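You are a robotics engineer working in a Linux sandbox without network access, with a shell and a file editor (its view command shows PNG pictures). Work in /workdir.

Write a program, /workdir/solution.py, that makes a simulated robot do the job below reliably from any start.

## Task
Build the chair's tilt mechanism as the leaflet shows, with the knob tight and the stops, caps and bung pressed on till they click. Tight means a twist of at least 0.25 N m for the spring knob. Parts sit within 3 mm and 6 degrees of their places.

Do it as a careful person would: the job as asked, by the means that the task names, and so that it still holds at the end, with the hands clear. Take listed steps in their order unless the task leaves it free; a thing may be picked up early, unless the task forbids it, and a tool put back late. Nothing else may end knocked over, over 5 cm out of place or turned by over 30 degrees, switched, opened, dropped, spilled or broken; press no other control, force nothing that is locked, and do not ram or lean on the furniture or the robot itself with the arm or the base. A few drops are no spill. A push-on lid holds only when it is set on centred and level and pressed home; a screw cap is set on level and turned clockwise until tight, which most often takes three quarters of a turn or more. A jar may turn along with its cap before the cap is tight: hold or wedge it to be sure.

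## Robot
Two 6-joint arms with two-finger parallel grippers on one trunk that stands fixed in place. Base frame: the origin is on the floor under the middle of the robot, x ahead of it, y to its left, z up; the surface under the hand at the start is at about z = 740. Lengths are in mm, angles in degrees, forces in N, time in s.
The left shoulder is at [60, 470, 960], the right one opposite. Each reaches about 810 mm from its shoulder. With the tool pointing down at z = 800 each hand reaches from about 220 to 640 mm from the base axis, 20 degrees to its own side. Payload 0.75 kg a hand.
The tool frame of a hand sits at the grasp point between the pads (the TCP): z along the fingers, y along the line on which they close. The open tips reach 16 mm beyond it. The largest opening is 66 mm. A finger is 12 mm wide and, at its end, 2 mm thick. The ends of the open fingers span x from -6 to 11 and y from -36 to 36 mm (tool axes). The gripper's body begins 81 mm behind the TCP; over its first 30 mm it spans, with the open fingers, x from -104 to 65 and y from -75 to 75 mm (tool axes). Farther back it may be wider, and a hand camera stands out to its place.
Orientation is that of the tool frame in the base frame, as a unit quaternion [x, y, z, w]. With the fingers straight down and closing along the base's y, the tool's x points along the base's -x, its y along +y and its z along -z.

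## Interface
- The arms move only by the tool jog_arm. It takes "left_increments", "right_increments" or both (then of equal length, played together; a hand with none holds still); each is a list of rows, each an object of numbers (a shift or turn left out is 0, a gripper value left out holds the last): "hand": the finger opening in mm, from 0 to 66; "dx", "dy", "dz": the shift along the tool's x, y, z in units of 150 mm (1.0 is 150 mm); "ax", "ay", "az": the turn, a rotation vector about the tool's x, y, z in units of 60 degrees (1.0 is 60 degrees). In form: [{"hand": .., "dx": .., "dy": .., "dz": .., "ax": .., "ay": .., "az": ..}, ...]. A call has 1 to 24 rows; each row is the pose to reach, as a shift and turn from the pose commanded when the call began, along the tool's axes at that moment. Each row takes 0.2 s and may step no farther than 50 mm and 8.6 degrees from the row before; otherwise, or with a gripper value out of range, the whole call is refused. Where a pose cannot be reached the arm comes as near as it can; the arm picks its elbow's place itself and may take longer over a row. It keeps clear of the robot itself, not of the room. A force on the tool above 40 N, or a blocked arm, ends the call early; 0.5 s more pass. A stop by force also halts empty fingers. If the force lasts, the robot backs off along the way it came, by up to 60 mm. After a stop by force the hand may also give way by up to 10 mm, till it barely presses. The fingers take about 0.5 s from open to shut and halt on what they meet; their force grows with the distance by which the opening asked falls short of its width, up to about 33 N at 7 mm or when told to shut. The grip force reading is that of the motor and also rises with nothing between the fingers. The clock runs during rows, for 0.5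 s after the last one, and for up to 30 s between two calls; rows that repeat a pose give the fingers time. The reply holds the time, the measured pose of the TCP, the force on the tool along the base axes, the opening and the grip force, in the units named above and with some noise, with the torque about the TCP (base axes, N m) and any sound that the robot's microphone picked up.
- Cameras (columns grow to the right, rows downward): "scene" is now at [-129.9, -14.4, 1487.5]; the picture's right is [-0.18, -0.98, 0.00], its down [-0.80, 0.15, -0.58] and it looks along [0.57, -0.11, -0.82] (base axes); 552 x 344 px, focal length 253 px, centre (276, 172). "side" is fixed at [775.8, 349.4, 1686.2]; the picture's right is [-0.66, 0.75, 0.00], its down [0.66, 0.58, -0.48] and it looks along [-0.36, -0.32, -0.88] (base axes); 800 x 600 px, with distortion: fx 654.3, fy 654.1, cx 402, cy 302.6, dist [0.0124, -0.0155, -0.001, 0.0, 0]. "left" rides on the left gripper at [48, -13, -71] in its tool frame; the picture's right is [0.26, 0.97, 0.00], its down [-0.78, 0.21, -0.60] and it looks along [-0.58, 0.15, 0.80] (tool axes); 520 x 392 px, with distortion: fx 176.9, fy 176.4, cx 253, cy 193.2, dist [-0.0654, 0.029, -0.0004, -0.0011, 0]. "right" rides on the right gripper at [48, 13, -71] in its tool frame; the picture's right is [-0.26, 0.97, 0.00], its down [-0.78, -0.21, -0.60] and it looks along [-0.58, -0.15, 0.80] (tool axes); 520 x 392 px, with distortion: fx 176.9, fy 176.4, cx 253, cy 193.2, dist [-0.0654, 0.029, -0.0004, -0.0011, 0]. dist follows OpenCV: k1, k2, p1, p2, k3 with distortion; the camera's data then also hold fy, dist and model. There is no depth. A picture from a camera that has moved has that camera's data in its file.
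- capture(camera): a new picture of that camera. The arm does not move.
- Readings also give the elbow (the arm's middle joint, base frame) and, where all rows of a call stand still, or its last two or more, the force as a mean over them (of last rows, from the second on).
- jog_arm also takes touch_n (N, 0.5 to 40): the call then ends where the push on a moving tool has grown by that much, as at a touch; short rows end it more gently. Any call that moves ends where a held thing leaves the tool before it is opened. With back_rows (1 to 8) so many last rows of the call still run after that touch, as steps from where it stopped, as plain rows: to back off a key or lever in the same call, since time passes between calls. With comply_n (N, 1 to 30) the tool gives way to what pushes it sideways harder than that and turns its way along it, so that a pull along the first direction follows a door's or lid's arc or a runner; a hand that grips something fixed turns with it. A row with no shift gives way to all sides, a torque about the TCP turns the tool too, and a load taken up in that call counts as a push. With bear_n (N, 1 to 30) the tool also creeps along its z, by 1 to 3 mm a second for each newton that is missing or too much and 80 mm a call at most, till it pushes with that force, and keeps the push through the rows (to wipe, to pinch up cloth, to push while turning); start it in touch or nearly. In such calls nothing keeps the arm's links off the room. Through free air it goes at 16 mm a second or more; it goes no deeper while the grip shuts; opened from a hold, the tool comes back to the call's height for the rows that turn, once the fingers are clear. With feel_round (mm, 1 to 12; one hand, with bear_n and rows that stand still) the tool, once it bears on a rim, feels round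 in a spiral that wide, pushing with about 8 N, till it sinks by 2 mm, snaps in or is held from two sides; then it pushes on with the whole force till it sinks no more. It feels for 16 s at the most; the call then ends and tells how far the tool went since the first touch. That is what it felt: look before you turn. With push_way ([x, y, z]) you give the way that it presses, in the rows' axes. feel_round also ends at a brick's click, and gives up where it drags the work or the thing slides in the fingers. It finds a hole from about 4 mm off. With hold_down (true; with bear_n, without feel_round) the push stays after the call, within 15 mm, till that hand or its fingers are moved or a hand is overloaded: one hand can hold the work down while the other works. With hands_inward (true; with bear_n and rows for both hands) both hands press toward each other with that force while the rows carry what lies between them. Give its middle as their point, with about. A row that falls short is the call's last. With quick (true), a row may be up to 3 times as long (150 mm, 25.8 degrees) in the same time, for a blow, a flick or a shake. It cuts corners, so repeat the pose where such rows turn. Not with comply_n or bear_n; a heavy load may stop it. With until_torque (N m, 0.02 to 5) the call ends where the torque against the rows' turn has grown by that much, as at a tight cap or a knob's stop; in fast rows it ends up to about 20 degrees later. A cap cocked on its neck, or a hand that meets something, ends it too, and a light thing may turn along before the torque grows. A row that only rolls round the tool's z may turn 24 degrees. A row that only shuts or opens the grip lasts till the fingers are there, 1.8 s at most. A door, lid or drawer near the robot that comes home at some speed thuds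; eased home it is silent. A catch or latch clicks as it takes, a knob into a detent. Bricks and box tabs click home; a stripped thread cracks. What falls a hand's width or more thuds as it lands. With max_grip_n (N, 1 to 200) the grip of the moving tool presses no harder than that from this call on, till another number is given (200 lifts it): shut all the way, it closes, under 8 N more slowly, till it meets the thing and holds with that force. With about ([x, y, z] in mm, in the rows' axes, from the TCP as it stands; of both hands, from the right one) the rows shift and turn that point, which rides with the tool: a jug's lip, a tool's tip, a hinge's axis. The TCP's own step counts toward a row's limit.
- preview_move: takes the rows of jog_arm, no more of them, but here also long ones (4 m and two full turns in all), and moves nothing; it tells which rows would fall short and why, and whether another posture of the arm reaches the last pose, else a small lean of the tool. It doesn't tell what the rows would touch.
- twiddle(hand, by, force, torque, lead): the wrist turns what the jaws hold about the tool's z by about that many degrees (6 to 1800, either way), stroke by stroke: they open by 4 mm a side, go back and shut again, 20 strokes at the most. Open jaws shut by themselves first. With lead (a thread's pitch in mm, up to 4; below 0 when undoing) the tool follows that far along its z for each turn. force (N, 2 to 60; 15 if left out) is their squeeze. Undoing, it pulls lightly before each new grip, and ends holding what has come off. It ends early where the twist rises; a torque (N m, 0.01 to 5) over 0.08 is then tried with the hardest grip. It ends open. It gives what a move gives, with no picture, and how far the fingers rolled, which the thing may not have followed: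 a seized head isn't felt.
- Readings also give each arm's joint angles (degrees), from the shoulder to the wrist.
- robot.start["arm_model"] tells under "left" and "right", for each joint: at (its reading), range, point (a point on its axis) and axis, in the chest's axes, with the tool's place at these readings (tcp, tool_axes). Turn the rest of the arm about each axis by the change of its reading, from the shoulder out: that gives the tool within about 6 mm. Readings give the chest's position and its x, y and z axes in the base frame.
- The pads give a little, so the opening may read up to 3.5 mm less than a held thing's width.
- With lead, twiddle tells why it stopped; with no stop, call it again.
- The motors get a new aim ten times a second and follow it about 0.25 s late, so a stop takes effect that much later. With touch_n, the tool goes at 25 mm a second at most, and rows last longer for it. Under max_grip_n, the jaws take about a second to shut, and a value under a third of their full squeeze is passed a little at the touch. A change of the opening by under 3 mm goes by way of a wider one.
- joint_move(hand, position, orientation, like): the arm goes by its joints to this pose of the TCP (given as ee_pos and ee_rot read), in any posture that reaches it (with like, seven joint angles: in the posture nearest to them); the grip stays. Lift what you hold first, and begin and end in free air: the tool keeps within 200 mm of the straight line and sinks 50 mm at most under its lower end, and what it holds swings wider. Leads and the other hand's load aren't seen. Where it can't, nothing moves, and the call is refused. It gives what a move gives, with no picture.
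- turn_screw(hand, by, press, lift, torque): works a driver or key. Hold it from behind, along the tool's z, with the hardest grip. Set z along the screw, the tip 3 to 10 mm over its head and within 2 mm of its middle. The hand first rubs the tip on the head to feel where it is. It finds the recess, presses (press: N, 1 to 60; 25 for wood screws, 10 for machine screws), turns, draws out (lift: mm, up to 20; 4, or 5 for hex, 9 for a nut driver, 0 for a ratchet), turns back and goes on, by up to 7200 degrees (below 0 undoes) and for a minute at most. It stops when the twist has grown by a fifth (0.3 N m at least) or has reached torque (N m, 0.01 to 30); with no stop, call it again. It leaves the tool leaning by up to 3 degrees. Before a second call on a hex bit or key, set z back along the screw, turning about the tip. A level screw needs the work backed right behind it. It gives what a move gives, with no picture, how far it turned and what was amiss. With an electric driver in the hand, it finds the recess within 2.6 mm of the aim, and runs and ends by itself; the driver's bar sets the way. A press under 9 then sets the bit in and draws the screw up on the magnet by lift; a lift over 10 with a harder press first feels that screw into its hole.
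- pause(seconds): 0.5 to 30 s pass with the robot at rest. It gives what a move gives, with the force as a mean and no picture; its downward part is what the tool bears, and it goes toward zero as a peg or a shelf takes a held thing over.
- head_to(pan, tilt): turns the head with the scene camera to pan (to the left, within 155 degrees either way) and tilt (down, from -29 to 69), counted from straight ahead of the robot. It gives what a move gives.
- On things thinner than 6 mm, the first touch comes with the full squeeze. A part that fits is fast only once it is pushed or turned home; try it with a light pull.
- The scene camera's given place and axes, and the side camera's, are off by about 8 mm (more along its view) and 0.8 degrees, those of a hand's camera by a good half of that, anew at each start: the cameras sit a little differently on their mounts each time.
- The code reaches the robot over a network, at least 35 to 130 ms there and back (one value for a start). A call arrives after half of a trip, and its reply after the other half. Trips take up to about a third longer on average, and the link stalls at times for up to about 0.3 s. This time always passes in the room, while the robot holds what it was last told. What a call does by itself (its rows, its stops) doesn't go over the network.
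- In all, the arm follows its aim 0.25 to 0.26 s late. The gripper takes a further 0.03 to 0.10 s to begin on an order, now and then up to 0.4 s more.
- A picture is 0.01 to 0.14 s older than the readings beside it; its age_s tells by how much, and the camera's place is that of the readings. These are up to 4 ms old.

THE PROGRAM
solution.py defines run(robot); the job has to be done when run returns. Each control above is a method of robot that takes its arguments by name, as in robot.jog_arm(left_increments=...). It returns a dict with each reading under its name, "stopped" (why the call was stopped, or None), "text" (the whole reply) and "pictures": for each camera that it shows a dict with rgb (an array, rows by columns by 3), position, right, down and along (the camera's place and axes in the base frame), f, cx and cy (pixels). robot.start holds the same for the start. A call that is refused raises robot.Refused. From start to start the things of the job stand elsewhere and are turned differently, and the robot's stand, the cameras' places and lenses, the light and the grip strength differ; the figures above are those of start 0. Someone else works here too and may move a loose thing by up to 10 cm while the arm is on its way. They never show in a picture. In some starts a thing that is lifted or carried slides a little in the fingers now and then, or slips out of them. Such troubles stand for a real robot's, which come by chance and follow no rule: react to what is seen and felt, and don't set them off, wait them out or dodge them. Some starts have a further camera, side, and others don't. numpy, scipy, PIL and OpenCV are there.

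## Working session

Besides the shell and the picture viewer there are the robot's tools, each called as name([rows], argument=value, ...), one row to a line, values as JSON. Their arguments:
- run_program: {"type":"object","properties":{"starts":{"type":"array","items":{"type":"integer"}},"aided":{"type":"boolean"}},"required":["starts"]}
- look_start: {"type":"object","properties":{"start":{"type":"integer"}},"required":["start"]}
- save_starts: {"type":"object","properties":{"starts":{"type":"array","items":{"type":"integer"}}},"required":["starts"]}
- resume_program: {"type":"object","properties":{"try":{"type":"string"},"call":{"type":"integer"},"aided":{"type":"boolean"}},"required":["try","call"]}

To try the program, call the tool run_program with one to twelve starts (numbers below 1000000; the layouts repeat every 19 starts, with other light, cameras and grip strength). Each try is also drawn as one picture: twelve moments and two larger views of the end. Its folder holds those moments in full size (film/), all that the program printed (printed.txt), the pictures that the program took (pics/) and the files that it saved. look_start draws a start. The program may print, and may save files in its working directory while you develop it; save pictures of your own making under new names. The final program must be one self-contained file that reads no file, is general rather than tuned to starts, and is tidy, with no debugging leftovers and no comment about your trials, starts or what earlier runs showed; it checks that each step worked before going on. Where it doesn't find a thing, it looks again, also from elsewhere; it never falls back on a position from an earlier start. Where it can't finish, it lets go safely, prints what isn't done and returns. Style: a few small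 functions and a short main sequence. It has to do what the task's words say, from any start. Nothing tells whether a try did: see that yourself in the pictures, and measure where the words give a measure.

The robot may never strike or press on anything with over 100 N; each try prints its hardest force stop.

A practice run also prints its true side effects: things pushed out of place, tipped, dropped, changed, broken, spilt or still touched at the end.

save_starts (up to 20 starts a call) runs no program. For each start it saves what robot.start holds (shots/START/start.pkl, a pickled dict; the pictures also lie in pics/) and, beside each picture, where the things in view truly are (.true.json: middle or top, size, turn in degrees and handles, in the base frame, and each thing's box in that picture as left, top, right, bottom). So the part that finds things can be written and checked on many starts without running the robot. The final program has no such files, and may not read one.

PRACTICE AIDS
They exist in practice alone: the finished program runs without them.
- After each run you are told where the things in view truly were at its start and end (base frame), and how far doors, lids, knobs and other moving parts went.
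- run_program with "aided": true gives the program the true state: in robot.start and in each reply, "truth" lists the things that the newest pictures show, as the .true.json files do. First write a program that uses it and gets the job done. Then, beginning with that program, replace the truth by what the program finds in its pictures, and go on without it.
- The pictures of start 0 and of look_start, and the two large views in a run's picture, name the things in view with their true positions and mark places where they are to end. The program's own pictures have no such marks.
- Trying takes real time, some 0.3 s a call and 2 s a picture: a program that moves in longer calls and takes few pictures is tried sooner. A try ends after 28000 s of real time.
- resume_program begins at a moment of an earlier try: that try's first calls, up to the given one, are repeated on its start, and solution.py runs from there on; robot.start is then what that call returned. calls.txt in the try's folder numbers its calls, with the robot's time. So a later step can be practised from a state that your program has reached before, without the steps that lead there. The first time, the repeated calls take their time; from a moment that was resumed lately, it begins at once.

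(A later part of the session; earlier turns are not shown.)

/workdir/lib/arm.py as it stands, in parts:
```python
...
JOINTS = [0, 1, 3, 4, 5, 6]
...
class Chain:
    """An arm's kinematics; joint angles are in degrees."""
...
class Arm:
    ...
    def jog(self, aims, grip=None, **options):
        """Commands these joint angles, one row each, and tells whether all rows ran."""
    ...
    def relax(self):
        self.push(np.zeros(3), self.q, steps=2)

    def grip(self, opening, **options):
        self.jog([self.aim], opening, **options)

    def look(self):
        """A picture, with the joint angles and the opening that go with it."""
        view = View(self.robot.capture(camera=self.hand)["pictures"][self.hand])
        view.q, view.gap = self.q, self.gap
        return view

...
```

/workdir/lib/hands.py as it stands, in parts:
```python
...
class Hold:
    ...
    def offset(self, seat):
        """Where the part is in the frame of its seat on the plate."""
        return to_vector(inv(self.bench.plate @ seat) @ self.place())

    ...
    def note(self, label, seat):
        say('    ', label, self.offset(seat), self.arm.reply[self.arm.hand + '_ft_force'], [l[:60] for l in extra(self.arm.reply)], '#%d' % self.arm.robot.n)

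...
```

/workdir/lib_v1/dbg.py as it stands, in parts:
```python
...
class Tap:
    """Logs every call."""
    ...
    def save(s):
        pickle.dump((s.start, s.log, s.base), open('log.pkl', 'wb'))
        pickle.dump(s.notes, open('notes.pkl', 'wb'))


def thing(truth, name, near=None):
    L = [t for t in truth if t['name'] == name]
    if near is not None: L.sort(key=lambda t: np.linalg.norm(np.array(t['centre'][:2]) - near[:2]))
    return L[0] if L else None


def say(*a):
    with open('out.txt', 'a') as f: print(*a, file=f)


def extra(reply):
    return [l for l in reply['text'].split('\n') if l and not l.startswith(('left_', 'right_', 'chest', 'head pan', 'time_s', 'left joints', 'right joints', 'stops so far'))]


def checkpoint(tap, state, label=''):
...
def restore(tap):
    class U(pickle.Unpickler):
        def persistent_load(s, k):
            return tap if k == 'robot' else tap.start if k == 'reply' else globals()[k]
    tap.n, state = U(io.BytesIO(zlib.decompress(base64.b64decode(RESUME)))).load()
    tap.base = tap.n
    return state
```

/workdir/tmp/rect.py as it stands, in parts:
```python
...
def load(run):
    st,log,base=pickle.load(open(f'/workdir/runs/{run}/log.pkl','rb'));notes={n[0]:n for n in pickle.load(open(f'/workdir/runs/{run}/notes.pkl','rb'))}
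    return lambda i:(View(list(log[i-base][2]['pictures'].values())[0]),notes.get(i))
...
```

```bash
cd /workdir; cat lib/aid.py lib/dbg.py lib/skills.py lib/x7.py lib/x9.py build.py show.py tmp/o.py
```

```text
from plan import *

NAMES = {'socket rocker': 'rocker', 'pivot bush': 'bush', 'pivot pin': 'pin', 'paddle lever': 'lever', 'spring seat': 'seat', 'tension spring': 'spring',
         'thrust washer': 'washer', 'tilt stop': 'stop', 'pin cap': 'pin cap', 'lever cap': 'lever cap', 'spring knob': 'knob', 'socket bung': 'bung'}


def from_truth(truth):
    out, yaws = [], {1: 0, -1: 0}
    for t in truth:
        if t['name'] == 'socket rocker' and t['centre'][1] > 150: yaws[1] = t['yaw']
        if t['name'] == 'spring seat' and t['centre'][1] < -150: yaws[-1] = t['yaw'] + 90
    for t in truth:
        n, c = NAMES.get(t['name']), np.array(t['centre'], float)
        if n is None: continue
        side = 1 if c[1] > 0 else -1
        if n == 'rocker': T = flat(*c[:2], t['yaw'], 774) @ pose(-17 * Y)
        elif t['tilt'] > 60:
            axis = turn(Z, yaws[side]) @ Y * side
            T = pose(c - axis * t['size'][2] / 2, frame(axis, Z))
        else: T = pose((*c[:2], t['foot_top_z'][0]))
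        out.append(Part(n, T))
    return out
from arm import *
import pickle, io, base64, zlib, time
np.set_printoptions(precision=2, suppress=True, linewidth=200)
RESUME = None


class Tap:
    """Logs every call."""
    def __init__(s, robot):
        s.r, s.start, s.Refused, s.log, s.n = robot, robot.start, robot.Refused, [], 0
        s.notes, s.seen, s.base = [], [], 0
        s.note(robot.start)
    def note(s, out):
        if out.get('truth'): s.seen = out['truth']
    def __getattr__(s, name):
        def call(**k):
            out = getattr(s.r, name)(**k)
            s.n += 1
            s.log.append((name, k, out)); s.note(out)
            return out
        return call
    def save(s):
        pickle.dump((s.start, s.log, s.base), open('log.pkl', 'wb'))
        pickle.dump(s.notes, open('notes.pkl', 'wb'))


def thing(truth, name, near=None):
    L = [t for t in truth if t['name'] == name]
    if near is not None: L.sort(key=lambda t: np.linalg.norm(np.array(t['centre'][:2]) - near[:2]))
    return L[0] if L else None


def say(*a):
    with open('out.txt', 'a') as f: print(*a, file=f)


def extra(reply):
    return [l for l in reply['text'].split('\n') if l and not l.startswith(('left_', 'right_', 'chest', 'head pan', 'time_s', 'left joints', 'right joints', 'stops so far'))]


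def checkpoint(tap, state, label=''):
    names = {id(v): k for k, v in globals().items() if isinstance(v, type)}
    class P(pickle.Pickler):
        def persistent_id(s, o):
            if o is tap: return 'robot'
            if isinstance(o, type) and id(o) in names: return names[id(o)]
            if isinstance(o, dict) and 'pictures' in o: return 'reply'
    b = io.BytesIO(); P(b).dump((tap.n, state))
    open('state_%d.pkl' % tap.n, 'wb').write(b.getvalue())
    say('CHECKPOINT', tap.n, label)


def restore(tap):
    class U(pickle.Unpickler):
        def persistent_load(s, k):
            return tap if k == 'robot' else tap.start if k == 'reply' else globals()[k]
    tap.n, state = U(io.BytesIO(zlib.decompress(base64.b64decode(RESUME)))).load()
    tap.base = tap.n
    return state
from world import *
from dbg import *


def refine(arm, view, name, guess, spread, doubt=0.0, bodies=(), creases=False, axes=None):
    """A part's pose in the room, from a guess whose spread is given along the axes (the room's if none)."""
    C, solids, others = inv(arm.camera(view)), MODELS[name], arm.fingers(view) + list(bodies)
    about = pose(guess[:3, 3], axes)

    def where(x):
        return C @ about @ to_pose(x) @ inv(about) @ guess

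    first = np.zeros(6)
    if doubt:
        steps = np.arange(-doubt, doubt + 0.1, 1.5)
        tries = grid(steps, steps, [0], [0], [0], np.arange(-2, 3) * 2.0 if spread[5] > 3 else [0])
        first = tries[np.argmax(scan(view, (solids, where(first)), others, np.array([where(x) for x in tries])))]
    x, cover, (count,) = fit([(view, solids, where, lambda x: others)], spread, (6, 4, 3, 2), first, 1.5, creases)
    say('   refine', name, x, count, np.sqrt(np.diag(cover)))
    return inv(C) @ where(x), count


def grasp_pose(point, heading, pitch, depth):
    R = tool_axes(heading, pitch)
    return pose(point - R @ (3.3, 0, depth), R)


def pick(arm, name, part, spot, heading, pitch, depth, opening, spread, force=200):
    T = grasp_pose(apply(part, spot), heading, pitch, depth)
    arm.travel(T @ pose(-50 * Z), 66)
    part, count = refine(arm, arm.look(), name, part, spread, 9)
    T = grasp_pose(apply(part, spot), heading, pitch, depth)
    arm.move(T @ pose(-22 * Z), opening, 1.5)
    arm.move(T, within=1.5, step=8)
    say('grasp', name, 'off', to_vector(inv(T) @ arm.true()))
    held = inv(arm.true()) @ part
    arm.grip(0, max_grip_n=force)
    arm.jog([arm.aim] * 2)
    say('   gap', arm.gap, arm.reply[arm.hand + '_grasp_force'], extra(arm.reply))
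    held[1, 3] -= apply(held, spot)[1]
    arm.move(pose(35 * Z) @ arm.true(), step=10)
    say('   lifted gap', arm.gap, extra(arm.reply))
    return held


def aligned(tool, held, goal, spin=False):
    """The tool pose that brings the held part to the goal; a round part keeps its spin."""
    if spin:
        return goal @ inv(held)
    now = tool @ held
    return pose(goal[:3, 3], frame(goal[:3, 2], now[:3, 0])) @ inv(held)


def sight(arm, name, held, plate, placed=(), creases=False):
    """Looks again at the held part and the plate."""
    view = arm.look()
    C, tool = arm.camera(view), arm.true(view.q)
    bodies = [(MODELS[n], inv(C) @ plate @ T) for n, T in placed]
    part, count = refine(arm, view, name, tool @ held, (2, 1, 2, 2, 3, 2), 0, bodies + [(MODELS["plate"], inv(C) @ plate)], creases, tool[:3, :3])
    seen, count, sd = lock_plate(arm, view, plate, 6, bodies + [(MODELS[name], inv(C) @ part)])
    say('   plate', to_vector(inv(plate) @ C @ seen), count, sd)
    arm.robot.notes.append((arm.robot.n - 1, arm.hand, arm.mount, view.gap, [(name, inv(C) @ part), ('plate', seen)] + [(n, seen @ T) for n, T in placed]))
    return inv(tool) @ part, C @ seen


def bear(arm, way, force, rows=2, **options):
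    """Pushes along the way with the rows standing still."""
    q = arm.q
    arm.jog([arm.aim] * rows, bear_n=force, push_way=[float(v) for v in arm.true()[:3, :3].T @ way], **options)
    arm.aim = arm.q + SAG
    say('   bear', force, options, gap_between(arm.true(q), arm.true()), arm.reply[arm.hand + '_ft_force'], extra(arm.reply))


def calibrate(arms, plate):
    sights = []
    for arm in arms:
        views, poses = [], []
        spot = plate[:3, 3] + Z * 20
        out = outward(arm, spot)
        for h, p, d in ((50, -25, 230), (0, -40, 220), (-40, -25, 230), (-70, 0, 230), (-110, 35, 210), (-130, 20, 210), (-130, 45, 220)):
            for more in (0, 10, 20):
                T = viewpoint(arm, spot, out + 180 - h * arm.side, p + more * (1 if abs(h) > 90 else -1), d)
                T[2, 3] = max(T[2, 3], 875)
                if arm.posture(T) is not None:
                    poses.append(T)
                    break
        for k, T in enumerate(poses):
            arm.travel(T, 66 if k != 2 else 10, 875)
            views.append(arm.look())
        say(arm.hand, len(poses), 'mount', *arm.fit_mount(views))
        for v in views:
            seen, count, sd = lock_plate(arm, v, plate, 30)
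            if count[0] > 0.5 * count[1]:
                sights.append((arm, v.q, seen))
        park(arm)
    plate, res = fit_errors(arms, sights, plate)
    say(np.abs(res).mean(0), plate[:3, 3], yaw_of(plate), arms[0].error, arms[1].error)
    return plate


from aid import *
from hands import *


def fresh(bench):
    robot = bench.arms[0].robot
    robot.capture(camera='side')
    return robot.seen


def report(bench, name):
    truth = bench.arms[0].robot.seen
    p = thing(truth, 'cheek plate')
    P = flat(*p['centre'][:2], p['yaw'])
    for t in truth:
        if NAMES.get(t['name']) == name:
            say('TRUE', name, apply(inv(P), t['centre']), t['yaw'] - p['yaw'], t['tilt'], t['foot_top_z'], 'plate', p['centre'], p['yaw'])


def step(bench, name, seat):
    kind, goal = KINDS[name], bench.plate @ seat
    side = np.sign(goal[1, 2])
    part = min([p for p in bench.loose if p.name == name and (name != 'bush' or p.place[1, 3] * side > 0)], key=lambda p: abs(p.place[1, 3]))
    arm = bench.arms[int(part.place[1, 3] < -60)]
    other = bench.arms[1 - bench.arms.index(arm)]
    if abs(other.true()[1, 3]) < 300: park(other)
    stage = 54 if name == 'pin' else 0
    B = [GROUND] + bench.bodies(part)
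    cost, G, goal = plan_move(arm, part, goal @ pose(stage * Z), kind.entry + 12 - stage, B, B, [0] if name == 'knob' else None)
    seat = inv(bench.plate) @ goal @ pose(-stage * Z)
    say('=====', name, arm.hand, cost, to_vector(G))
    hold = take(bench, arm, part, G)
    offer(hold, seat)
    e = kind.entry
    if name == 'knob':
        hold.advance(seat, [e, e - 2.5, e - 5])
        checkpoint(arm.robot, dict(bench=bench, hold=hold, seat=seat), 'knob on')
        for _ in range(3):
            arm.read(arm.robot.twiddle(hand=arm.hand, by=1080, force=15, torque=0.4, lead=1.5))
            hold.note('twiddle', seat)
            if arm.reply['stopped']: break
        arm.aim = arm.q + SAG
    else:
        if not hold.advance(seat, [e, e - 2.5, e - 5]):
            if 'snap' not in arm.reply['text']: hold.feel(seat)
        now = hold.offset(seat)[2]
        if 'snap' not in arm.reply['text'] and now < e - 3:
            outs = list(np.linspace(now, stage, int(abs(now - stage) / 9) + 2)[1:])
            if not hold.advance(seat, outs) and 'snap' not in arm.reply['text'] and hold.offset(seat)[2] > stage + 5:
                hold.press(seat, (4, 8))
                if hold.offset(seat)[2] > stage + 5: hold.advance(seat, [o for o in outs if o < hold.offset(seat)[2]])
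        if name == 'pin':
            hold.sight(2)
            arm.relax()
            arm.grip(34)
            place = hold.place()
            arm.move(pose(place[:3, 2] * 52) @ arm.true(), within=1.2, step=10)
            hold.held = inv(arm.true()) @ place
            hold.kind = Kind((0, 0, 132), 19, 5, 0, 0)
            arm.grip(0)
            say('regrip', arm.gap)
            hold.sight(2)
            if not hold.advance(seat, [50, 44, 38, 34, 28, 20, 12, 6, 0]) and hold.offset(seat)[2] > 5: hold.feel(seat)
        if 'snap' not in arm.reply['text'] and name not in ('rocker', 'seat', 'spring', 'washer'):
            hold.press(seat, (4, 7, 10, 13) if abs(goal[2, 2]) < 0.5 else (5, 10, 15, 20, 25))
    hold.sight(2)
    hold.note('seen', seat)
    hold.let_go()
    bench.fitted.append(Part(name, seat))
    view = arm.look()
    noted(arm, view, [(name, bench.plate @ seat), ('plate', bench.plate)] + [(p.name, bench.plate @ p.place) for p in bench.fitted[:-1]])
    report(bench, name)


def run(robot):
    robot = Tap(robot)
    try:
        S = restore(robot)
        if 'bench' not in S:
            S = dict(bench=Bench(S['arms'], S['plate']))
            S['bench'].loose = from_truth(fresh(S['bench']))
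            say([p.name for p in S['bench'].loose])
        bench = S['bench']
        for name, seat in STEPS[len(bench.fitted):UPTO]:
            step(bench, name, seat)
            checkpoint(robot, dict(bench=bench), name)
    finally:
        robot.save()

UPTO = 7
from x7 import *

RODS = {'pin': (54, 132), 'lever': (32, 90)}


def step(bench, name, seat):
    kind, goal = KINDS[name], bench.plate @ seat
    side = np.sign(goal[1, 2])
    part = min([p for p in bench.loose if p.name == name and (name != 'bush' or p.place[1, 3] * side > 0)], key=lambda p: abs(p.place[1, 3]))
    arm = bench.arms[int(part.place[1, 3] < -60)]
    other = bench.other(arm)
    stage, second = RODS.get(name, (0, 0))
    B = [GROUND] + bench.bodies(part)
    cost, G, goal = plan_move(arm, part, goal @ pose(stage * Z), kind.entry + 12 - stage, B, B, [0] if name == 'knob' else None)
    seat = inv(bench.plate) @ goal @ pose(-stage * Z)
    if name == 'knob':
        G = G @ pose(3.3 * X)
        sense = np.sign(arm.chain.axes[5] @ arm.chain.tool[:3, 2])
        q6 = arm.posture(goal @ G)[5]
        seat = seat @ pose(R=turn(Z, sense * q6 + 140))
        say('J6', q6, sense, arm.chain.range[5], arm.posture(bench.plate @ seat @ G))
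    say('=====', name, arm.hand, cost, to_vector(G))
    level = abs(goal[2, 2]) < 0.5
    if level and getattr(bench, 'braced', None) is not other:
        if getattr(bench, 'braced', None) is arm: unbrace(arm)
        if name.endswith('cap') or name == 'pin':
            bench.backing[0].back_up(bench.backing[1])
        else:
            if abs(arm.true()[1, 3]) < 300: park(arm)
            brace(bench, other, [(-62 * other.side, y, 4) for y in ((18, 25, 40) if seat[1, 3] > -30 else (-35, -88))], [goal @ G])
            bench.braced = other
    if not level:
        if getattr(bench, 'braced', None) is not None: unbrace(bench.braced)
        bench.braced = None
        if abs(other.true()[1, 3]) < 300: park(other)
    hold = take(bench, arm, part, G)
    offer(hold, seat)
    e = kind.entry
    if name == 'knob':
        hold.line_up(seat, e + 2.5, (0, 0))
        hold.drive(seat, e - 5, 4)
        checkpoint(arm.robot, dict(bench=bench, hold=hold, seat=seat), 'knob on')
        for _ in range(6):
            arm.jog(arm.subdivide([arm.aim, arm.aim + (0, 0, 0, 0, 0, 48 * sense)]))
            hold.note('roll', seat)
            say(arm.reply[arm.hand + '_ft_torque'], extra(arm.reply))
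        arm.relax()
        hold.note('relaxed', seat)
        arm.push(3 * Z, arm.q)
        hold.note('pulled', seat)
        arm.relax()
        hold.note('relaxed', seat)
        checkpoint(arm.robot, dict(bench=bench, hold=hold, seat=seat), 'knob started')
        for _ in range(3):
            arm.read(arm.robot.twiddle(hand=arm.hand, by=1080, force=15, torque=0.4, lead=1.5))
            hold.note('twiddle', seat)
            say(extra(arm.reply))
            arm.look()
            say(thing(arm.robot.seen, 'spring knob'))
            if arm.reply['stopped']: break
        arm.aim = arm.q + SAG
    else:
        if not hold.enter(seat, e): raise Trouble('no entry')
        hold.drive(seat, stage if stage else -3, 8 if stage or name in ('bush', 'seat', 'spring', 'washer') else 18)
        if stage:
            hold.sight(3)
            hold.shift_grip(second * Z)
            say('regrip', arm.gap)
            hold.sight(3)
            hold.drive(seat, -3, 8)
        arm.relax()
    hold.sight(3)
    hold.note('seen', seat)
    bench.fitted.append(Part(name, seat))
    if name == 'pin':
        bench.backing[0].let_go()
        bench.braced = None
    if stage or (name == 'bush' and side > 0):
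        bench.backing = hold, seat
        return
    hold.let_go()
    if name.endswith('cap'):
        bench.backing[0].let_go()
        bench.braced = None
    view = arm.look()
    relock(bench, arm, view, 3)
    noted(arm, view, [(name, bench.plate @ seat), ('plate', bench.plate)] + [(p.name, bench.plate @ p.place) for p in bench.fitted[:-1]])
    report(bench, name)


def run(robot):
    robot = Tap(robot)
    try:
        bench = restore(robot)['bench']
        if len(bench.fitted) == 13:
            bench.loose = [p for p in from_truth(fresh(bench)) if p.name in ('knob', 'bung')]
        for name, seat in STEPS[len(bench.fitted):UPTO]:
            step(bench, name, seat)
            checkpoint(robot, dict(bench=bench), name)
    finally:
        robot.save()

UPTO = 14
import sys, re, base64, zlib
mods = [a for a in sys.argv[1:] if ':' not in a]
res = [a for a in sys.argv[1:] if ':' in a]
imports, body = [], []
for m in mods:
    lines = open(f'/workdir/lib/{m}.py').read().split('\n')
    keep = []
    for l in lines:
        if re.match(r'from \w+ import \*', l): continue
        if re.match(r'(import |from \S+ import )', l):
            if l not in imports: imports.append(l)
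        elif l == 'RESUME = None' and res:
            run, call = res[0].split(':')
            keep.append('RESUME = %r' % base64.b64encode(zlib.compress(open(f'/workdir/runs/{run}/state_{call}.pkl', 'rb').read())).decode())
        else: keep.append(l)
    body.append('\n'.join(keep).strip('\n'))
open('/workdir/solution.py', 'w').write('\n'.join(sorted(imports, key=lambda l: (l.startswith('from'), l))) + '\n\n' + '\n\n\n'.join(body) + '\n')
import sys;sys.path.insert(0,'/workdir/lib');sys.path.append('/workdir/dev')
from dbg import *
from sheet import sheet
run=sys.argv[1];st,log,*base=pickle.load(open(f'/workdir/runs/{run}/log.pkl','rb'));log=[('',)]*(base[0] if base else 0)+log;notes=pickle.load(open(f'/workdir/runs/{run}/notes.pkl','rb'))
N={}
for n in notes: N[n[0]]=n
idx=[i for i,l in enumerate(log) if l[0]=='capture']
if len(sys.argv)<3: print([(i,log[i][1]['camera'][0]+('*' if i in N else '')) for i in idx]);sys.exit()
sel=[int(a) for a in sys.argv[2].split(',')];z=int(sys.argv[3]) if len(sys.argv)>3 else 2
crop=[int(a) for a in sys.argv[4].split(',')] if len(sys.argv)>4 else (0,260,60,460)
ims=[]
for i in sel:
    v=View(list(log[i][2]['pictures'].values())[0]);im=cv2.resize((255*(v.rgb/255)**.7).astype(np.uint8),None,fx=z,fy=z,interpolation=cv2.INTER_CUBIC)
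    if i in N:
        _,h,mount,gap,B=N[i];B=[(MODELS[n] if isinstance(n,str) else n,T) for n,T in B];F=[(FINGERS[s],inv(mount)@pose(Y*s*gap/2)) for s in(-1,1)]
        for k,b in enumerate(B):
            P=outline(v,b,F+B[:k]+B[k+1:],2,len(sys.argv)>5)[0]
            for p in v.pixels(apply(b[1],P)): cv2.circle(im,tuple(np.round(((p+.5)*z-.5)*16).astype(int)),11,[(0,255,0),(255,0,255),(0,255,255)][min(k,2)],-1,cv2.LINE_AA,4)
    ims.append(im[crop[0]*z:crop[1]*z,crop[2]*z:crop[3]*z])
sheet(ims,max(1,min(len(ims),1700//ims[0].shape[1])),labels=sel)
import sys,re
out=[];skip=len(sys.argv)>2
for l in open(f'/workdir/runs/{sys.argv[1]}/out.txt'):
    l=re.sub(r' +',' ',l.rstrip()).replace('[ ','[').replace(' ]',']').replace(' []','')
    m=re.match(r' (urge \S+ (\d+)|line up) \[(\S+) (\S+) (\S+) [^\]]*\] \[[^\]]*\](.*) #(\d+)',l)
    if m:
        t='%s(%.1f %.1f %.1f)%s'%('u'+m[2] if m[2] else 'L',float(m[3]),float(m[4]),float(m[5]),m[6])
        if out and out[-1].startswith('  #') and (m[2] or out[-1].split()[-3].startswith('L')): out[-1]+=' '+t
        else: out.append('  #'+m[7]+' '+t)
    elif skip and re.match(r' (plate|refine|braced|gap)|grasp',l): pass
    else: out.append(re.sub(r'(\(\d+, \d+\)) \[.*',r'\1',l)[:260])
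print('\n'.join(out))
```

```bash
cd /workdir; cat lib/x5.py; cat tmp/truth.py tmp/rect.py; ls runs | tail -50; ls runs/036_start15 | head -30
```

```text
from skills import *


def note(arm, name, held, plate, seat, label):
    say('  ', label, to_vector(inv(plate @ seat) @ arm.true() @ held), 'call', arm.robot.n)


def release(arm, opening, back=45):
    arm.move(arm.true(), trust=0)
    arm.grip(opening)
    arm.move(arm.true() @ pose(-back * Z), step=10)


def enter(arm, name, held, plate, seat, depths, spin=False):
    for z in depths:
        arm.move(aligned(arm.true(), held, plate @ seat @ pose(z * Z), spin), trust=0.3 if z == depths[0] else 0)
        at = to_vector(inv(plate @ seat) @ arm.true() @ held)
        say('    ', z, at, arm.reply[arm.hand + '_ft_force'], extra(arm.reply))
        if at[2] > z + 3.5: return False
    return True


def press(arm, name, held, plate, seat, forces, until='snap'):
    q, way = arm.q, -(plate @ seat)[:3, 2]
    for f in forces:
        arm.push(way * f, q, held[:3, 3])
        say('     press', f, to_vector(inv(plate @ seat) @ arm.true() @ held), arm.reply[arm.hand + '_ft_force'], extra(arm.reply))
        if until in arm.reply['text']: break
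    arm.relax()


def fresh(S):
    robot = S['arms'][0].robot
    robot.capture(camera='side')
    S['truth'] = robot.seen


def relock(arm, plate, doubt=12):
    view = arm.look()
    seen, count, sd = lock_plate(arm, view, plate, doubt)
    t = thing(arm.robot.seen, 'cheek plate')
    P = arm.camera(view) @ seen
    say('   relock', to_vector(P), count, t and (t['centre'], t['yaw'], t['tilt']))
    return flat(*P[:2, 3], yaw_of(P))


def spin(arm, plate, by, heading):
    s = np.sign(by)
    def tool(plate, more=0, z=0):
        return grasp_pose(apply(plate, (0, -10, 12 + z)), yaw_of(plate) + heading - 54 * s + more, 0, 11)
    arm.travel(tool(plate, 0, 100), 36)
    plate = relock(arm, plate)
    arm.move(tool(plate, 0, 45), within=1.5)
    arm.move(tool(plate), step=10)
    arm.grip(66)
    for more in np.linspace(0, by + 10 * s, 5)[1:]:
        arm.move(tool(plate, more), trust=0, step=10)
        arm.look()
        t = thing(arm.robot.seen, 'cheek plate')
        say('turn', more, gap_between(tool(plate, more), arm.true()), arm.reply[arm.hand + '_ft_torque'], arm.gap, extra(arm.reply), t and (t['centre'], t['yaw'], t['tilt']))
    plate = plate @ pose((0, -10, 0), turn(Z, by)) @ pose((0, 10, 0))
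    arm.move(tool(plate), trust=0)
    arm.grip(36)
    arm.move(tool(plate, 0, 100))
    return relock(arm, plate, 18)


def shift(S):
    left, right = S['arms']
    plate = S['plate']
    T = grasp_pose(apply(plate, (38.2, -10, 12)), 180, 0, 11)
    right.travel(pose(70 * Z) @ T, 50)
    plate = relock(right, plate)
    T = grasp_pose(apply(plate, (38.2, -10, 12)), yaw_of(plate) - 90, 0, 11)
    right.move(T, 36, within=1.5, step=10)
    right.grip(0)
    right.jog([right.aim] * 2)
    say('gap', right.gap, right.reply['right_mean force'])
    held = inv(T) @ plate
    for _ in range(2):
        right.move(pose(2 * Z) @ flat(390, -45, -90) @ inv(held), step=10)
    right.relax()
    plate = flat(*(right.true() @ held)[:2, 3], yaw_of(right.true() @ held))
    right.grip(36)
    right.move(pose(80 * Z) @ right.true())
    plate = relock(right, plate)
    plate = spin(right, plate, 110, 270)
    plate = spin(right, plate, -90 - yaw_of(plate), 270)
    S['plate'] = plate
    park(right)


def stops(S):
    left, right = S['arms']
    fresh(S)
    T = sorted([t for t in S['truth'] if t['name'] == 'tilt stop'], key=lambda t: -t['centre'][1])
    for k, (t, peg) in enumerate(zip(T[::-1], PEGS)):
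        pitch = (20, 20, 38)[k]
        held = pick(left, 'stop', pose((*t['centre'][:2], t['foot_top_z'][0])), (0, 0, 8), (-80, -80, -100)[k], pitch, 11.5, (34, 34, 27)[k], (8, 8, .5, .3, .3, .01))
        seat = pose(np.add(peg, (0, 0, 4)))
        plate = S['plate']
        left.travel(aligned(pose(R=tool_axes((-80, -80, -50)[k], pitch)), held, plate @ seat @ pose(25 * Z)))
        held, plate = sight(left, 'stop', held, plate, S['placed'])
        left.move(aligned(left.true(), held, plate @ seat @ pose(12 * Z)), within=1.0, step=8)
        note(left, 'stop', held, plate, seat, 'before')
        if not enter(left, 'stop', held, plate, seat, (9.5, 7, 4.5, 2, 0)):
            bear(left, -Z, 8, feel_round=4)
            note(left, 'stop', held, plate, seat, 'felt')
        if 'snap' not in left.reply['text']: press(left, 'stop', held, plate, seat, (6, 12, 18, 24))
        held, plate = sight(left, 'stop', held, plate, S['placed'])
        note(left, 'stop', held, plate, seat, 'seen')
        release(left, 30)
        S['placed'].append(('stop', seat))
        left.look()
        say(thing(left.robot.seen, 'tilt stop', apply(plate, peg)), apply(plate, peg))
        S['plate'] = plate


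def rocker(S):
    left, right = S['arms']
    plate, placed = S['plate'], S['placed']
    t = thing(S['truth'], 'socket rocker')
    held = pick(left, 'rocker', flat(*t['centre'][:2], t['yaw'], 774) @ pose(-17 * Y), (0, -51, 26), t['yaw'], 20, 8, 56, (8, 8, 1.5, .5, .5, 5))
    seat = pose(PIVOT)
    left.travel(aligned(None, held, plate @ seat @ pose(95 * Z), True))
    held, plate = sight(left, 'rocker', held, plate, placed, True)
    left.move(aligned(None, held, plate @ seat @ pose(82 * Z), True), within=1.0)
    held, plate = sight(left, 'rocker', held, plate, placed, True)
    for z in (80, 77, 74, 71, 66, 55, 45, 35, 30, 25, 15, 5, 0, -3):
        left.move(aligned(None, held, plate @ seat @ pose(z * Z), True), trust=0.3 if z > 0 else 0)
        at = to_vector(inv(plate @ seat) @ left.true() @ held)
        say(z, at, left.reply['left_ft_force'], extra(left.reply))
        if at[2] > z + 5: break
    held, plate = sight(left, 'rocker', held, plate, placed, True)
    note(left, 'rocker', held, plate, seat, 'seen')
    release(left, 56, 60)
    left.look()
    say(thing(left.robot.seen, 'socket rocker'), thing(left.robot.seen, 'cheek plate'))
    placed.append(('rocker', seat))


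def run(robot):
    robot = Tap(robot)
    try:
        S = restore(robot)
        steps = [shift, stops, rocker]
        while S['stage'] < len(steps):
            steps[S['stage']](S)
            S['stage'] += 1
            checkpoint(robot, S, S['stage'])
    finally:
        robot.save()
import json,glob
def truth(i):
    T=[]
    for f in glob.glob(f'/workdir/shots/{i}/pics/*.true.json'):
        for t in json.load(open(f))['things']:
            if not any(t['name']==u['name'] and t['centre']==u['centre'] for u in T): T.append(t)
    return T
if __name__=='__main__':
    A={i:truth(i) for i in range(19)}
    names=sorted({t['name'] for T in A.values() for t in T})
    for n in names:
        print(n)
        for i in range(19):
            print('  ',i,' | '.join(f"{[int(c) for c in t['centre']]} y{int(t['yaw'])} t{t['tilt']} z{[int(c) for c in t['foot_top_z']]}" for t in A[i] if t['name']==n))
import sys;sys.path.insert(0,'/workdir/lib')
from dbg import *
def load(run):
    st,log,base=pickle.load(open(f'/workdir/runs/{run}/log.pkl','rb'));notes={n[0]:n for n in pickle.load(open(f'/workdir/runs/{run}/notes.pkl','rb'))}
    return lambda i:(View(list(log[i-base][2]['pictures'].values())[0]),notes.get(i))
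if __name__=='__main__':
    get=load(sys.argv[1]);v,n=get(int(sys.argv[2]));T=n[4][0][1];ims=[]
    for h in map(float,sys.argv[3].split(',')):
        zs,ys=np.arange(-10,210,1/7),np.arange(-20,20,1/7)
        P=np.stack([h+0*ys[:,None]+0*zs,ys[:,None]+0*zs,0*ys[:,None]+zs],-1)
        im=sample(v.rgb,v.pixels(apply(T,P))).astype(np.uint8)
        for z in range(0,201,10): cv2.putText(im,str(z),((z+10)*7,270),0,.4,(0,0,255));cv2.line(im,((z+10)*7,240),((z+10)*7,280),(0,0,255))
        ims.append(im)
    cv2.imwrite('/workdir/tmp/a.png',np.vstack(ims)[...,::-1])
002_start0
003_start15
004_start15
004_start2
004_start5
004_start7
005_start0
005_start15
005_start4
006_start2
007_start2
008_start2
009_start15
010_start15
011_start15
012_start15
013_start15
014_start15
015_start15
016_start15
017_start15
018_start15
019_start15
020_start15
021_start15
022_start15
023_start15
024_start15
025_start15
026_start15
027_start15
028_start15
029_start15
030_start15
031_start15
032_start15
033_start15
034_start15
035_start15
036_start15
calls.txt
film
film.png
log.pkl
notes.pkl
out.txt
pics
printed.txt
solution.py
state_703.pkl
state_712.pkl
```

View /workdir/start0/pics/000_side.png

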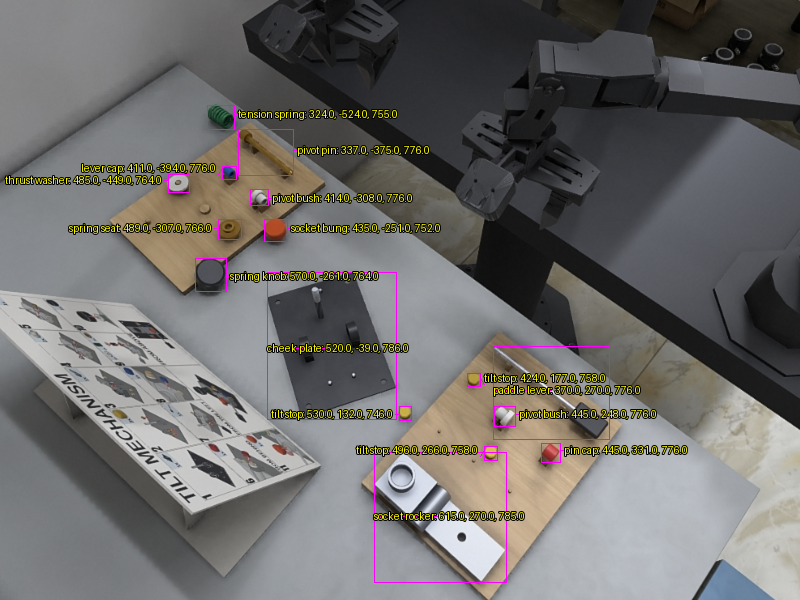

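```bash
cd /workdir; cat runs/036_start15/out.txt | cut -c1-330; tail -30 runs/036_start15/calls.txt | cut -c1-200; cat runs/036_start15/printed.txt | tail -30 | cut -c1-300
```

```text
J6 147.17865580620995 1.0 [-175.  175.] [  50.47   52.29   47.07   -1.87   79.31 -139.99]
===== knob right 0.9074961436545084 [  0.     0.    31.   142.8  109.58   0.  ]
   refine knob [ 2.65  1.58  0.58 -0.02  0.   -0.  ] (143, 172) [0.38]
grasp knob off [-0.19 -0.37 -0.39  0.12 -0.12 -0.17]
   gap 47.9 47.9 []
   plate [-0.25 -0.03  0.1  -0.25 -0.12  0.14] (204, 221) [0.2  0.15 0.6  0.17 0.33 0.1 ]
   refine knob [ 0.72  0.16 -1.04  0.   -0.23 -0.  ] (56, 81) [0.3]
     line up [ 1.74  0.36 15.02 -0.13 -0.16 -0.08] [8.6, 10.3, 5.7] [] #692
     line up [ 0.99 -0.9  19.6   0.03 -0.1   0.02] [2.3, 1.3, 1.2] [] #693
     line up [-0.08 -2.07 16.3  -0.13 -0.27  0.12] [2.0, 0.7, 0.2] [] #694
     line up [ 0.48 -3.38 19.13 -0.38 -0.29 -0.08] [-7.8, -9.7, -0.1] [] #695
   plate [ 0.52 -0.42  0.27 -0.35 -0.25 -0.03] (210, 219) [0.19 0.12 0.52 0.17 0.31 0.09]
   refine knob [-0.45 -0.01 -0.3   0.   -0.08 -0.  ] (42, 83) [0.01]
     offered [-0.19 -4.06 18.29 -0.11 -0.22 -0.05] [-7.8, -9.7, -0.1] [] #696
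     line up [-1.85  3.23 20.19  0.58  0.49 -0.23] [1.8, 0.8, 1.8] [] #697
     line up [ 1.59  0.39 14.16 -0.36 -0.23  0.19] [-6.7, -8.2, 1.1] [] #698
     line up [ 1.52  0.   14.15 -0.32 -0.24 -0.16] [9.1, 8.7, 4.6] [] #699
     line up [-0.45 -0.97 21.85  0.55  0.38 -0.14] [1.9, 2.9, 1.9] [] #700
     urge 2.5 2 [ 0.76 -4.22 14.27 -0.61 -0.16 -0.05] [-7.4, -7.6, 0.7] [] #701
     urge 4.8 2 [-0.16 -2.11 13.89  0.15  0.19 -0.05] [5.2, 4.5, 13.2] [] #702
     urge 1.0 4 [-0.11 -2.25 13.89  0.13  0.18 -0.05] [-5.9, -7.3, 9.2] [] #703
CHECKPOINT 703 knob on
     roll [ -3.41  -0.53  14.09   0.2    0.17 -47.66] [0.9, 2.0, 10.0] [] #704
[-0.08, 0.12, 0.1] []
     roll [ -3.44   1.11  14.27   0.18   0.55 -95.27] [3.2, 3.1, 10.0] [] #705
[-0.01, 0.1, 0.08] []
     roll [  -0.66    2.07   13.95    0.11    0.76 -143.53] [4.2, 2.4, 8.6] [] #706
[0.05, 0.0, 0.1] []
     roll [ -1.18  -0.03  10.01   0.12   0.09 168.71] [4.0, 2.7, 7.5] [] #707
[-0.1, 0.1, 0.09] []
     roll [ -1.68   0.72   9.69   0.41  -0.18 120.51] [0.8, 1.7, 3.5] [] #708
[-0.19, 0.34, 0.15] []
     roll [-1.38  1.98  9.58  0.5  -0.09 72.4 ] [2.6, 2.8, 3.3] [] #709
[0.11, -0.02, 0.12] []
     relaxed [-1.32  1.96  9.6   0.18 -0.1  72.33] [4.2, 6.0, 1.5] [] #710
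     pulled [-1.27  1.5  10.03 -0.16 -0.1  72.35] [-12.7, -15.5, -15.1] [] #711
     relaxed [-1.41  1.81  9.73 -0.09 -0.05 72.34] [-5.6, -6.9, -2.5] [] #712
CHECKPOINT 712 knob started
     twiddle [ -1.91   2.45 -14.57  -0.92   1.67  43.64] [6.5, 9.5, 0.2] ['fingers rolled: 3.0', 'strokes: 3', 'stopped: the arm has no room for the strokes'] #713
['fingers rolled: 3.0', 'strokes: 3', 'stopped: the arm has no room for the strokes']
{'name': 'spring knob', 'centre': [432.0, -36.0, 844.0], 'size': [47.0, 47.0, 33.0], 'yaw': -73.0, 'tilt': 0, 'foot_top_z': [827.0, 860.0]}
   plate [-0.33  1.17  0.02 -0.   -0.49 -0.05] (165, 194) [0.17 0.11 0.58 0.29 0.29 0.09]
   refine knob [-0.6   0.13  0.16  0.01  0.08 -0.  ] (14, 109) [-0.08]
     seen [ -1.47   1.52 -15.07  -0.88   2.12  43.69] [6.5, 9.5, 0.2] ['fingers rolled: 3.0', 'strokes: 3', 'stopped: the arm has no room for the strokes'] #715
688 1008.9 s jog_arm
689 1013.5 s jog_arm
690 1017.3 s jog_arm
691 1017.4 s capture
692 1019.8 s jog_arm
693 1021.4 s jog_arm
694 1022.9 s jog_arm
695 1024.6 s jog_arm
696 1024.6 s capture
697 1027.0 s jog_arm
698 1028.5 s jog_arm
699 1030.1 s jog_arm
700 1031.7 s jog_arm
701 1033.0 s jog_arm
702 1034.4 s jog_arm
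703 1035.7 s jog_arm
704 1037.7 s jog_arm
705 1039.6 s jog_arm
706 1041.6 s jog_arm
707 1043.5 s jog_arm
708 1045.5 s jog_arm
709 1047.5 s jog_arm
710 1048.6 s jog_arm
711 1050.0 s jog_arm
712 1051.2 s jog_arm
713 1106.8 s twiddle
714 1106.8 s capture
715 1106.9 s capture
716 1108.6 s jog_arm
717 1109.6 s jog_arm
Traceback (most recent call last):
  File "solution.py", line 1328, in run
    step(bench, name, seat)
    ~~~~^^^^^^^^^^^^^^^^^^^
  File "solution.py", line 1311, in step
    hold.let_go()
    ~~~~~~~~~~~^^
  File "solution.py", line 1111, in let_go
    self.arm.move(self.arm.true() @ pose(-back * Z), step=10)
    ~~~~~~~~~~~~~^^^^^^^^^^^^^^^^^^^^^^^^^^^^^^^^^^^^^^^^^^^^
  File "solution.py", line 623, in move
    raise Trouble("a pose is out of reach")
<run_path>.Trouble: a pose is out of reach
```

```bash
cd /workdir; cat > lib/x13.py <<'EOF'
from x7 import *


def roll(arm, by, step=22, **options):
    n = int(abs(by) / step) + 1
    return arm.jog([arm.aim + np.r_[np.zeros(5), by * (k + 1) / n] for k in range(n)], **options)


def run(robot):
    robot = Tap(robot)
    try:
        S = restore(robot)
        bench, hold, seat = S['bench'], S['hold'], S['seat']
        arm = hold.arm
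        for k in range(14):
            arm.grip(62)
            roll(arm, -150 - arm.q[5])
            arm.grip(0)
            hold.note('gripped', seat)
            for j in range(3):
                before = arm.q[5]
                ran = roll(arm, 100, 12, until_torque=0.45)
                say(k, j, arm.q[5] - before, arm.gap, hold.offset(seat)[:3], arm.reply[arm.hand + '_ft_torque'], extra(arm.reply))
                if not ran: break
            arm.look()
            say(thing(robot.seen, 'spring knob'), thing(robot.seen, 'cheek plate')['yaw'])
            if not ran: break
            arm.relax()
        checkpoint(robot, S, 'tight')
    finally:
        robot.save()
EOF
python build.py geo edge parts arm world plan dbg aid hands x7 x13 036_start15:712
```

```text
(no output)
```

resume_program(try="036_start15", call=712, aided=true)

```text
start 15: the program ran to its end; ended at 1120 s after 39 calls; force stops 0; side effects: tilt knob is still touched; picture: runs/037_start15/film.png
truly, at the start (base frame, mm): cheek plate middle [410.0, -15.0, 786.0], turned -90.0 degrees; socket rocker middle [549.0, 329.0, 785.0], turned -1.0 degrees; pivot bush middle [379.0, 311.0, 776.0], turned 89.0 degrees; pivot bush middle [345.0, -263.0, 776.0], turned 90.0 degrees; pivot pin middle [270.0, -333.0, 776.0], turned -25.0 degrees; paddle lever middle [304.0, 334.0, 776.0], turned -53.0 degrees; spring seat middle [420.0, -260.0, 766.0], turned -90.0 degrees; tension spring middle [585.0, -368.0, 762.0], turned 125.0 degrees; thrust washer middle [420.0, -402.0, 764.0], turned -90.0 degrees; tilt stop middle [341.0, 334.0, 758.0], turned -4.0 degrees; tilt stop middle [429.0, 98.0, 746.0], turned 40.0 degrees; tilt stop middle [361.0, 174.0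, 746.0], turned -120.0 degrees; pin cap middle [381.0, 394.0, 776.0], turned 7.0 degrees; lever cap middle [345.0, -349.0, 776.0], turned 63.0 degrees; spring knob middle [312.0, -188.0, 756.0], turned -89.0 degrees; socket bung middle [497.0, -452.0, 752.0], turned 45.0 degrees
truly, at the end (base frame, mm): cheek plate middle [401.0, -25.0, 786.0], turned -77.0 degrees; socket rocker middle [408.0, -24.0, 781.0], turned -76.0 degrees; pivot bush middle [381.0, 14.0, 770.0], turned 58.0 degrees; pivot pin middle [391.0, -29.0, 769.0], turned -66.0 degrees; paddle lever middle [328.0, 14.0, 769.0], turned -73.0 degrees; spring seat middle [445.0, -15.0, 770.0], turned -94.0 degrees; tension spring middle [445.0, -14.0, 792.0], turned 110.0 degrees; thrust washer middle [446.0, -15.0, 817.0], turned -138.0 degrees; tilt stop middle [491.0, -17.0, 750.0], turned 133.0 degrees; tilt stop middle [326.0, -23.0, 750.0], turned 28.0 degrees; pin cap middle [376.0, 34.0, 769.0], turned 13.0 degrees; lever cap middle [350.0, -79.0, 771.0], turned -122.0 degrees; spring knob middle [446.0, -15.0, 839.0], turned 170.0 degrees; socket bung middle [497.0, -452.0, 752.0], turned 45.0 degrees; lever board middle [425.0, 332.0, 757.0], turned -91.0 degrees; tilt mechanism leaflet middle [680.0, -21.0, 873.0], turned -87.0 degrees
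```

```bash
cd /workdir; cat runs/037_start15/out.txt | cut -c1-230
```

```text
     gripped [-0.36  5.34 15.08  0.52 -0.16  9.38] [7.4, 7.5, 7.3] [] #715
0 0 99.24373274343804 46.9 [ 2.35  0.99 14.39] [0.16, -0.37, 0.16] []
0 1 100.00116591290279 46.9 [-3.7  -0.17 13.71] [0.01, 0.22, 0.12] []
0 2 99.7908407870402 46.9 [-4.33  4.94 13.27] [0.03, 0.34, 0.13] []
{'name': 'spring knob', 'centre': [433.0, -34.0, 842.0], 'size': [47.0, 47.0, 33.0], 'yaw': -17.0, 'tilt': 0, 'foot_top_z': [826.0, 859.0]} -82.0
     gripped [-2.88  6.66 14.58  0.68  0.09  9.61] [3.1, 1.3, 1.4] [] #723
1 0 98.92020717108349 47.4 [-0.42  4.1  14.03] [0.0, -0.12, 0.16] []
1 1 100.28612274468678 47.4 [-4.67  2.41 13.5 ] [0.06, 0.17, 0.12] []
1 2 99.89151993892567 47.3 [-6.37  6.99 13.26] [0.2, -0.11, 0.09] []
{'name': 'spring knob', 'centre': [435.0, -31.0, 841.0], 'size': [47.0, 47.0, 33.0], 'yaw': 92.0, 'tilt': 0, 'foot_top_z': [825.0, 858.0]} -81.0
     gripped [-4.91  9.84 17.34  1.27  0.27  9.85] [-3.1, -5.5, -0.1] [] #731
2 0 99.1331614825497 46.8 [-1.87  7.23 16.61] [-0.07, -0.08, 0.18] []
2 1 100.0760081254982 46.8 [-8.18  5.39 16.22] [-0.56, 0.03, 0.07] []
2 2 100.0759833388784 46.6 [-9.65 11.66 16.07] [-0.11, -0.06, 0.08] []
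{'name': 'spring knob', 'centre': [437.0, -28.0, 840.0], 'size': [47.0, 47.0, 33.0], 'yaw': 157.0, 'tilt': 0, 'foot_top_z': [824.0, 857.0]} -80.0
     gripped [-7.26 14.02 16.67  2.24  0.41  9.82] [6.6, 7.9, 2.2] [] #739
3 0 99.45109091399692 46.6 [-4.86 11.03 16.34] [0.09, -0.07, 0.18] []
3 1 99.81712628876451 46.6 [-10.86   9.38  16.04] [-0.75, 0.15, 0.1] []
3 2 99.97234939821303 46.6 [-11.89  14.17  15.8 ] [0.21, -0.41, 0.14] []
{'name': 'spring knob', 'centre': [439.0, -24.0, 839.0], 'size': [47.0, 47.0, 33.0], 'yaw': -38.0, 'tilt': 0, 'foot_top_z': [823.0, 856.0]} -79.0
     gripped [-8.77 17.51 18.2   3.04  0.36  9.85] [-2.9, -7.0, 0.8] [] #747
4 0 99.23579118148302 45.2 [-7.09 13.23 17.68] [-0.21, 0.16, 0.13] []
4 1 99.85077333072438 44.0 [-13.32  12.36  18.16] [-0.55, 0.05, 0.13] []
4 2 71.10059626381471 0.0 [-16.67  12.24  23.13] [0.05, -0.06, -0.04] ['stopped in row 8 (right hand): the held thing left the tool; the commanded pose is now the measured one']
{'name': 'spring knob', 'centre': [446.0, -15.0, 839.0], 'size': [47.0, 47.0, 33.0], 'yaw': 170.0, 'tilt': 0, 'foot_top_z': [822.0, 855.0]} -77.0
CHECKPOINT 751 tight
```

```bash
cd /workdir; cat > tmp/jl.py <<'EOF'
import sys;sys.path.insert(0,'/workdir/lib')
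from dbg import *
run=sys.argv[1];st,log,base=pickle.load(open(f'/workdir/runs/{run}/log.pkl','rb'))
a,b=int(sys.argv[2]),int(sys.argv[3]);h=sys.argv[4]
ch=Chain(st,h)
for i in range(a,b+1):
    n,k,out=log[i-base-1]
    if n!='jog_arm': continue
    q=np.array(out[h+'_joint angles'])[JOINTS]
    rows=k[h+'_increments']
    print(i,len(rows),q,np.array(out[h+'_ee_pos']),out[h+'_ft_force'],np.array([rows[-1].get(c,0) for c in('dx','dy','dz')])*150)
print([l for l in out['text'].split('\n')])
EOF
python tmp/jl.py 036_start15 689 712 right
```

```text
689 20 [ 48.9  42.8  52.7  -2.   83.3 -63.4] [426.7 -59.4 911.3] [-9.4, -10.7, -1.6] [-9.91 56.75  1.8 ]
690 16 [  50.8   51.9   42.8   -2.1   83.9 -139.9] [430.  -28.  873.4] [1.6, 1.3, 1.4] [-25.22  -9.18  43.3 ]
692 6 [  50.4   51.3   46.3   -1.9   81.  -140.3] [430.5 -32.4 862. ] [8.6, 10.3, 5.7] [-1.    2.45  7.64]
693 5 [  50.5   50.6   46.7   -1.9   81.1 -140.2] [429.  -32.3 866.6] [2.3, 1.3, 1.2] [-0.46 -1.02 -2.82]
694 5 [  50.7   50.8   47.    -2.    80.9 -140.1] [427.5 -31.7 863.3] [2.0, 0.7, 0.2] [ 0.44 -0.8   0.44]
695 5 [  50.7   50.5   46.9   -1.9   81.4 -140. ] [426.7 -32.7 866.1] [-7.8, -9.7, -0.1] [ 1.48 -0.17 -1.83]
697 6 [  50.4   51.7   44.4   -1.5   81.9 -140.2] [432.4 -28.6 868. ] [1.8, 0.8, 1.8] [ 2.54 -0.92  1.88]
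698 5 [  50.3   52.1   44.8   -1.8   82.3 -140.6] [431.6 -32.4 861.9] [-6.7, -8.2, 1.1] [-1.82  1.61  2.53]
699 5 [  50.3   51.9   45.1   -1.9   82.1 -140.2] [431.2 -32.5 861.9] [9.1, 8.7, 4.6] [-0.6  -0.88 -1.69]
700 5 [  50.5   50.3   46.8   -1.6   81.  -140.2] [429.2 -31.6 869.7] [1.9, 2.9, 1.9] [-0.3  -0.9  -1.69]
701 4 [  50.5   51.1   46.7   -1.6   81.6 -140.2] [427.2 -33.6 862. ] [-7.4, -7.6, 0.7] [0.46 2.79 5.28]
702 4 [  50.5   50.7   47.4   -1.6   80.4 -140.3] [428.4 -32.2 861.7] [5.2, 4.5, 13.2] [-2.31  1.25  9.73]
703 4 [  50.5   50.7   47.4   -1.6   80.4 -140.3] [428.3 -32.3 861.7] [-5.9, -7.3, 9.2] [-0.18  0.07  0.94]
704 7 [ 50.7  51.5  45.9  -1.8  81.1 -92.4] [428.3 -28.7 861.9] [0.9, 2.0, 10.0] [ 0.05 -0.07 -0.  ]
705 7 [ 50.7  51.6  45.7  -1.8  80.9 -44.8] [429.5 -28.2 862.1] [3.2, 3.1, 10.0] [ 0.05 -0.07 -0.  ]
706 7 [50.5 51.4 46.1 -2.  80.6  3.3] [431.3 -30.2 861.8] [4.2, 2.4, 8.6] [ 0.05 -0.07 -0.  ]
707 7 [50.5 51.8 46.2 -1.7 80.8 51. ] [429.4 -30.3 857.8] [4.0, 2.7, 7.5] [ 0.05 -0.07 -0.  ]
708 7 [50.6 51.7 46.3 -1.7 80.3 99.3] [429.8 -29.5 857.5] [0.8, 1.7, 3.5] [ 0.05 -0.07 -0.  ]
709 7 [ 50.5  52.   45.9  -1.7  80.4 147.3] [431.2 -29.2 857.4] [2.6, 2.8, 3.3] [ 0.05 -0.07 -0.  ]
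710 3 [ 50.5  52.3  45.2  -1.8  81.  147.4] [431.3 -29.1 857.4] [4.2, 6.0, 1.5] [  7.49   5.58 -14.33]
711 4 [ 50.6  52.6  44.6  -1.8  81.7 147.4] [431.  -29.2 857.8] [-12.7, -15.5, -15.1] [  3.89   3.18 -15.53]
712 3 [ 50.5  52.7  44.5  -1.9  81.6 147.4] [431.2 -29.  857.5] [-5.6, -6.9, -2.5] [-4.23 -3.59 14.98]
['time_s: 1051.2', 'left_ee_pos: [348.5, 401.3, 957.1]', 'left_ee_rot: [-0.516, 0.855, -0.024, -0.039]', 'left_ft_force: [0.0, 0.1, -0.1]', 'left_ft_torque: [-0.01, 0.04, -0.01]', 'left_finger_gap: 18.9', 'left_grasp_force: 0.1', 'left_joint angles: [10.0, -7.1, 0.0, 118.4, 5.4, 70.4, 70.2]', 'left_elbow: [82.0, 466.0, 1264.9]', 'right_ee_pos: [431.2, -29.0, 857.5]', 'right_ee_rot: [0.747, 0.664, 0.013, 0.014]', 'right_ft_force: [-5.6, -6.9, -2.5]', 'right_ft_torque: [0.08, 0.13, 0.08]', 'right_finger_gap: 46.8', 'right_grasp_force: 28.1', 'right_joint angles: [50.5, 52.7, 0.0, 44.5, -1.9, 81.6, 147.4]', 'right_elbow: [235.1, -258.0, 1095.2]', "right joints allow a turn about the tool's z of: [20.0, -320.0]", 'chest position: [-0.1, 0.0, 959.9]', 'chest axes: [[1.0, 0.0, -0.0001], [0.0, 1.0, 0.0], [0.0001, 0.0, 1.0]]', 'head pan, tilt: [5.6, 63.3]']
```

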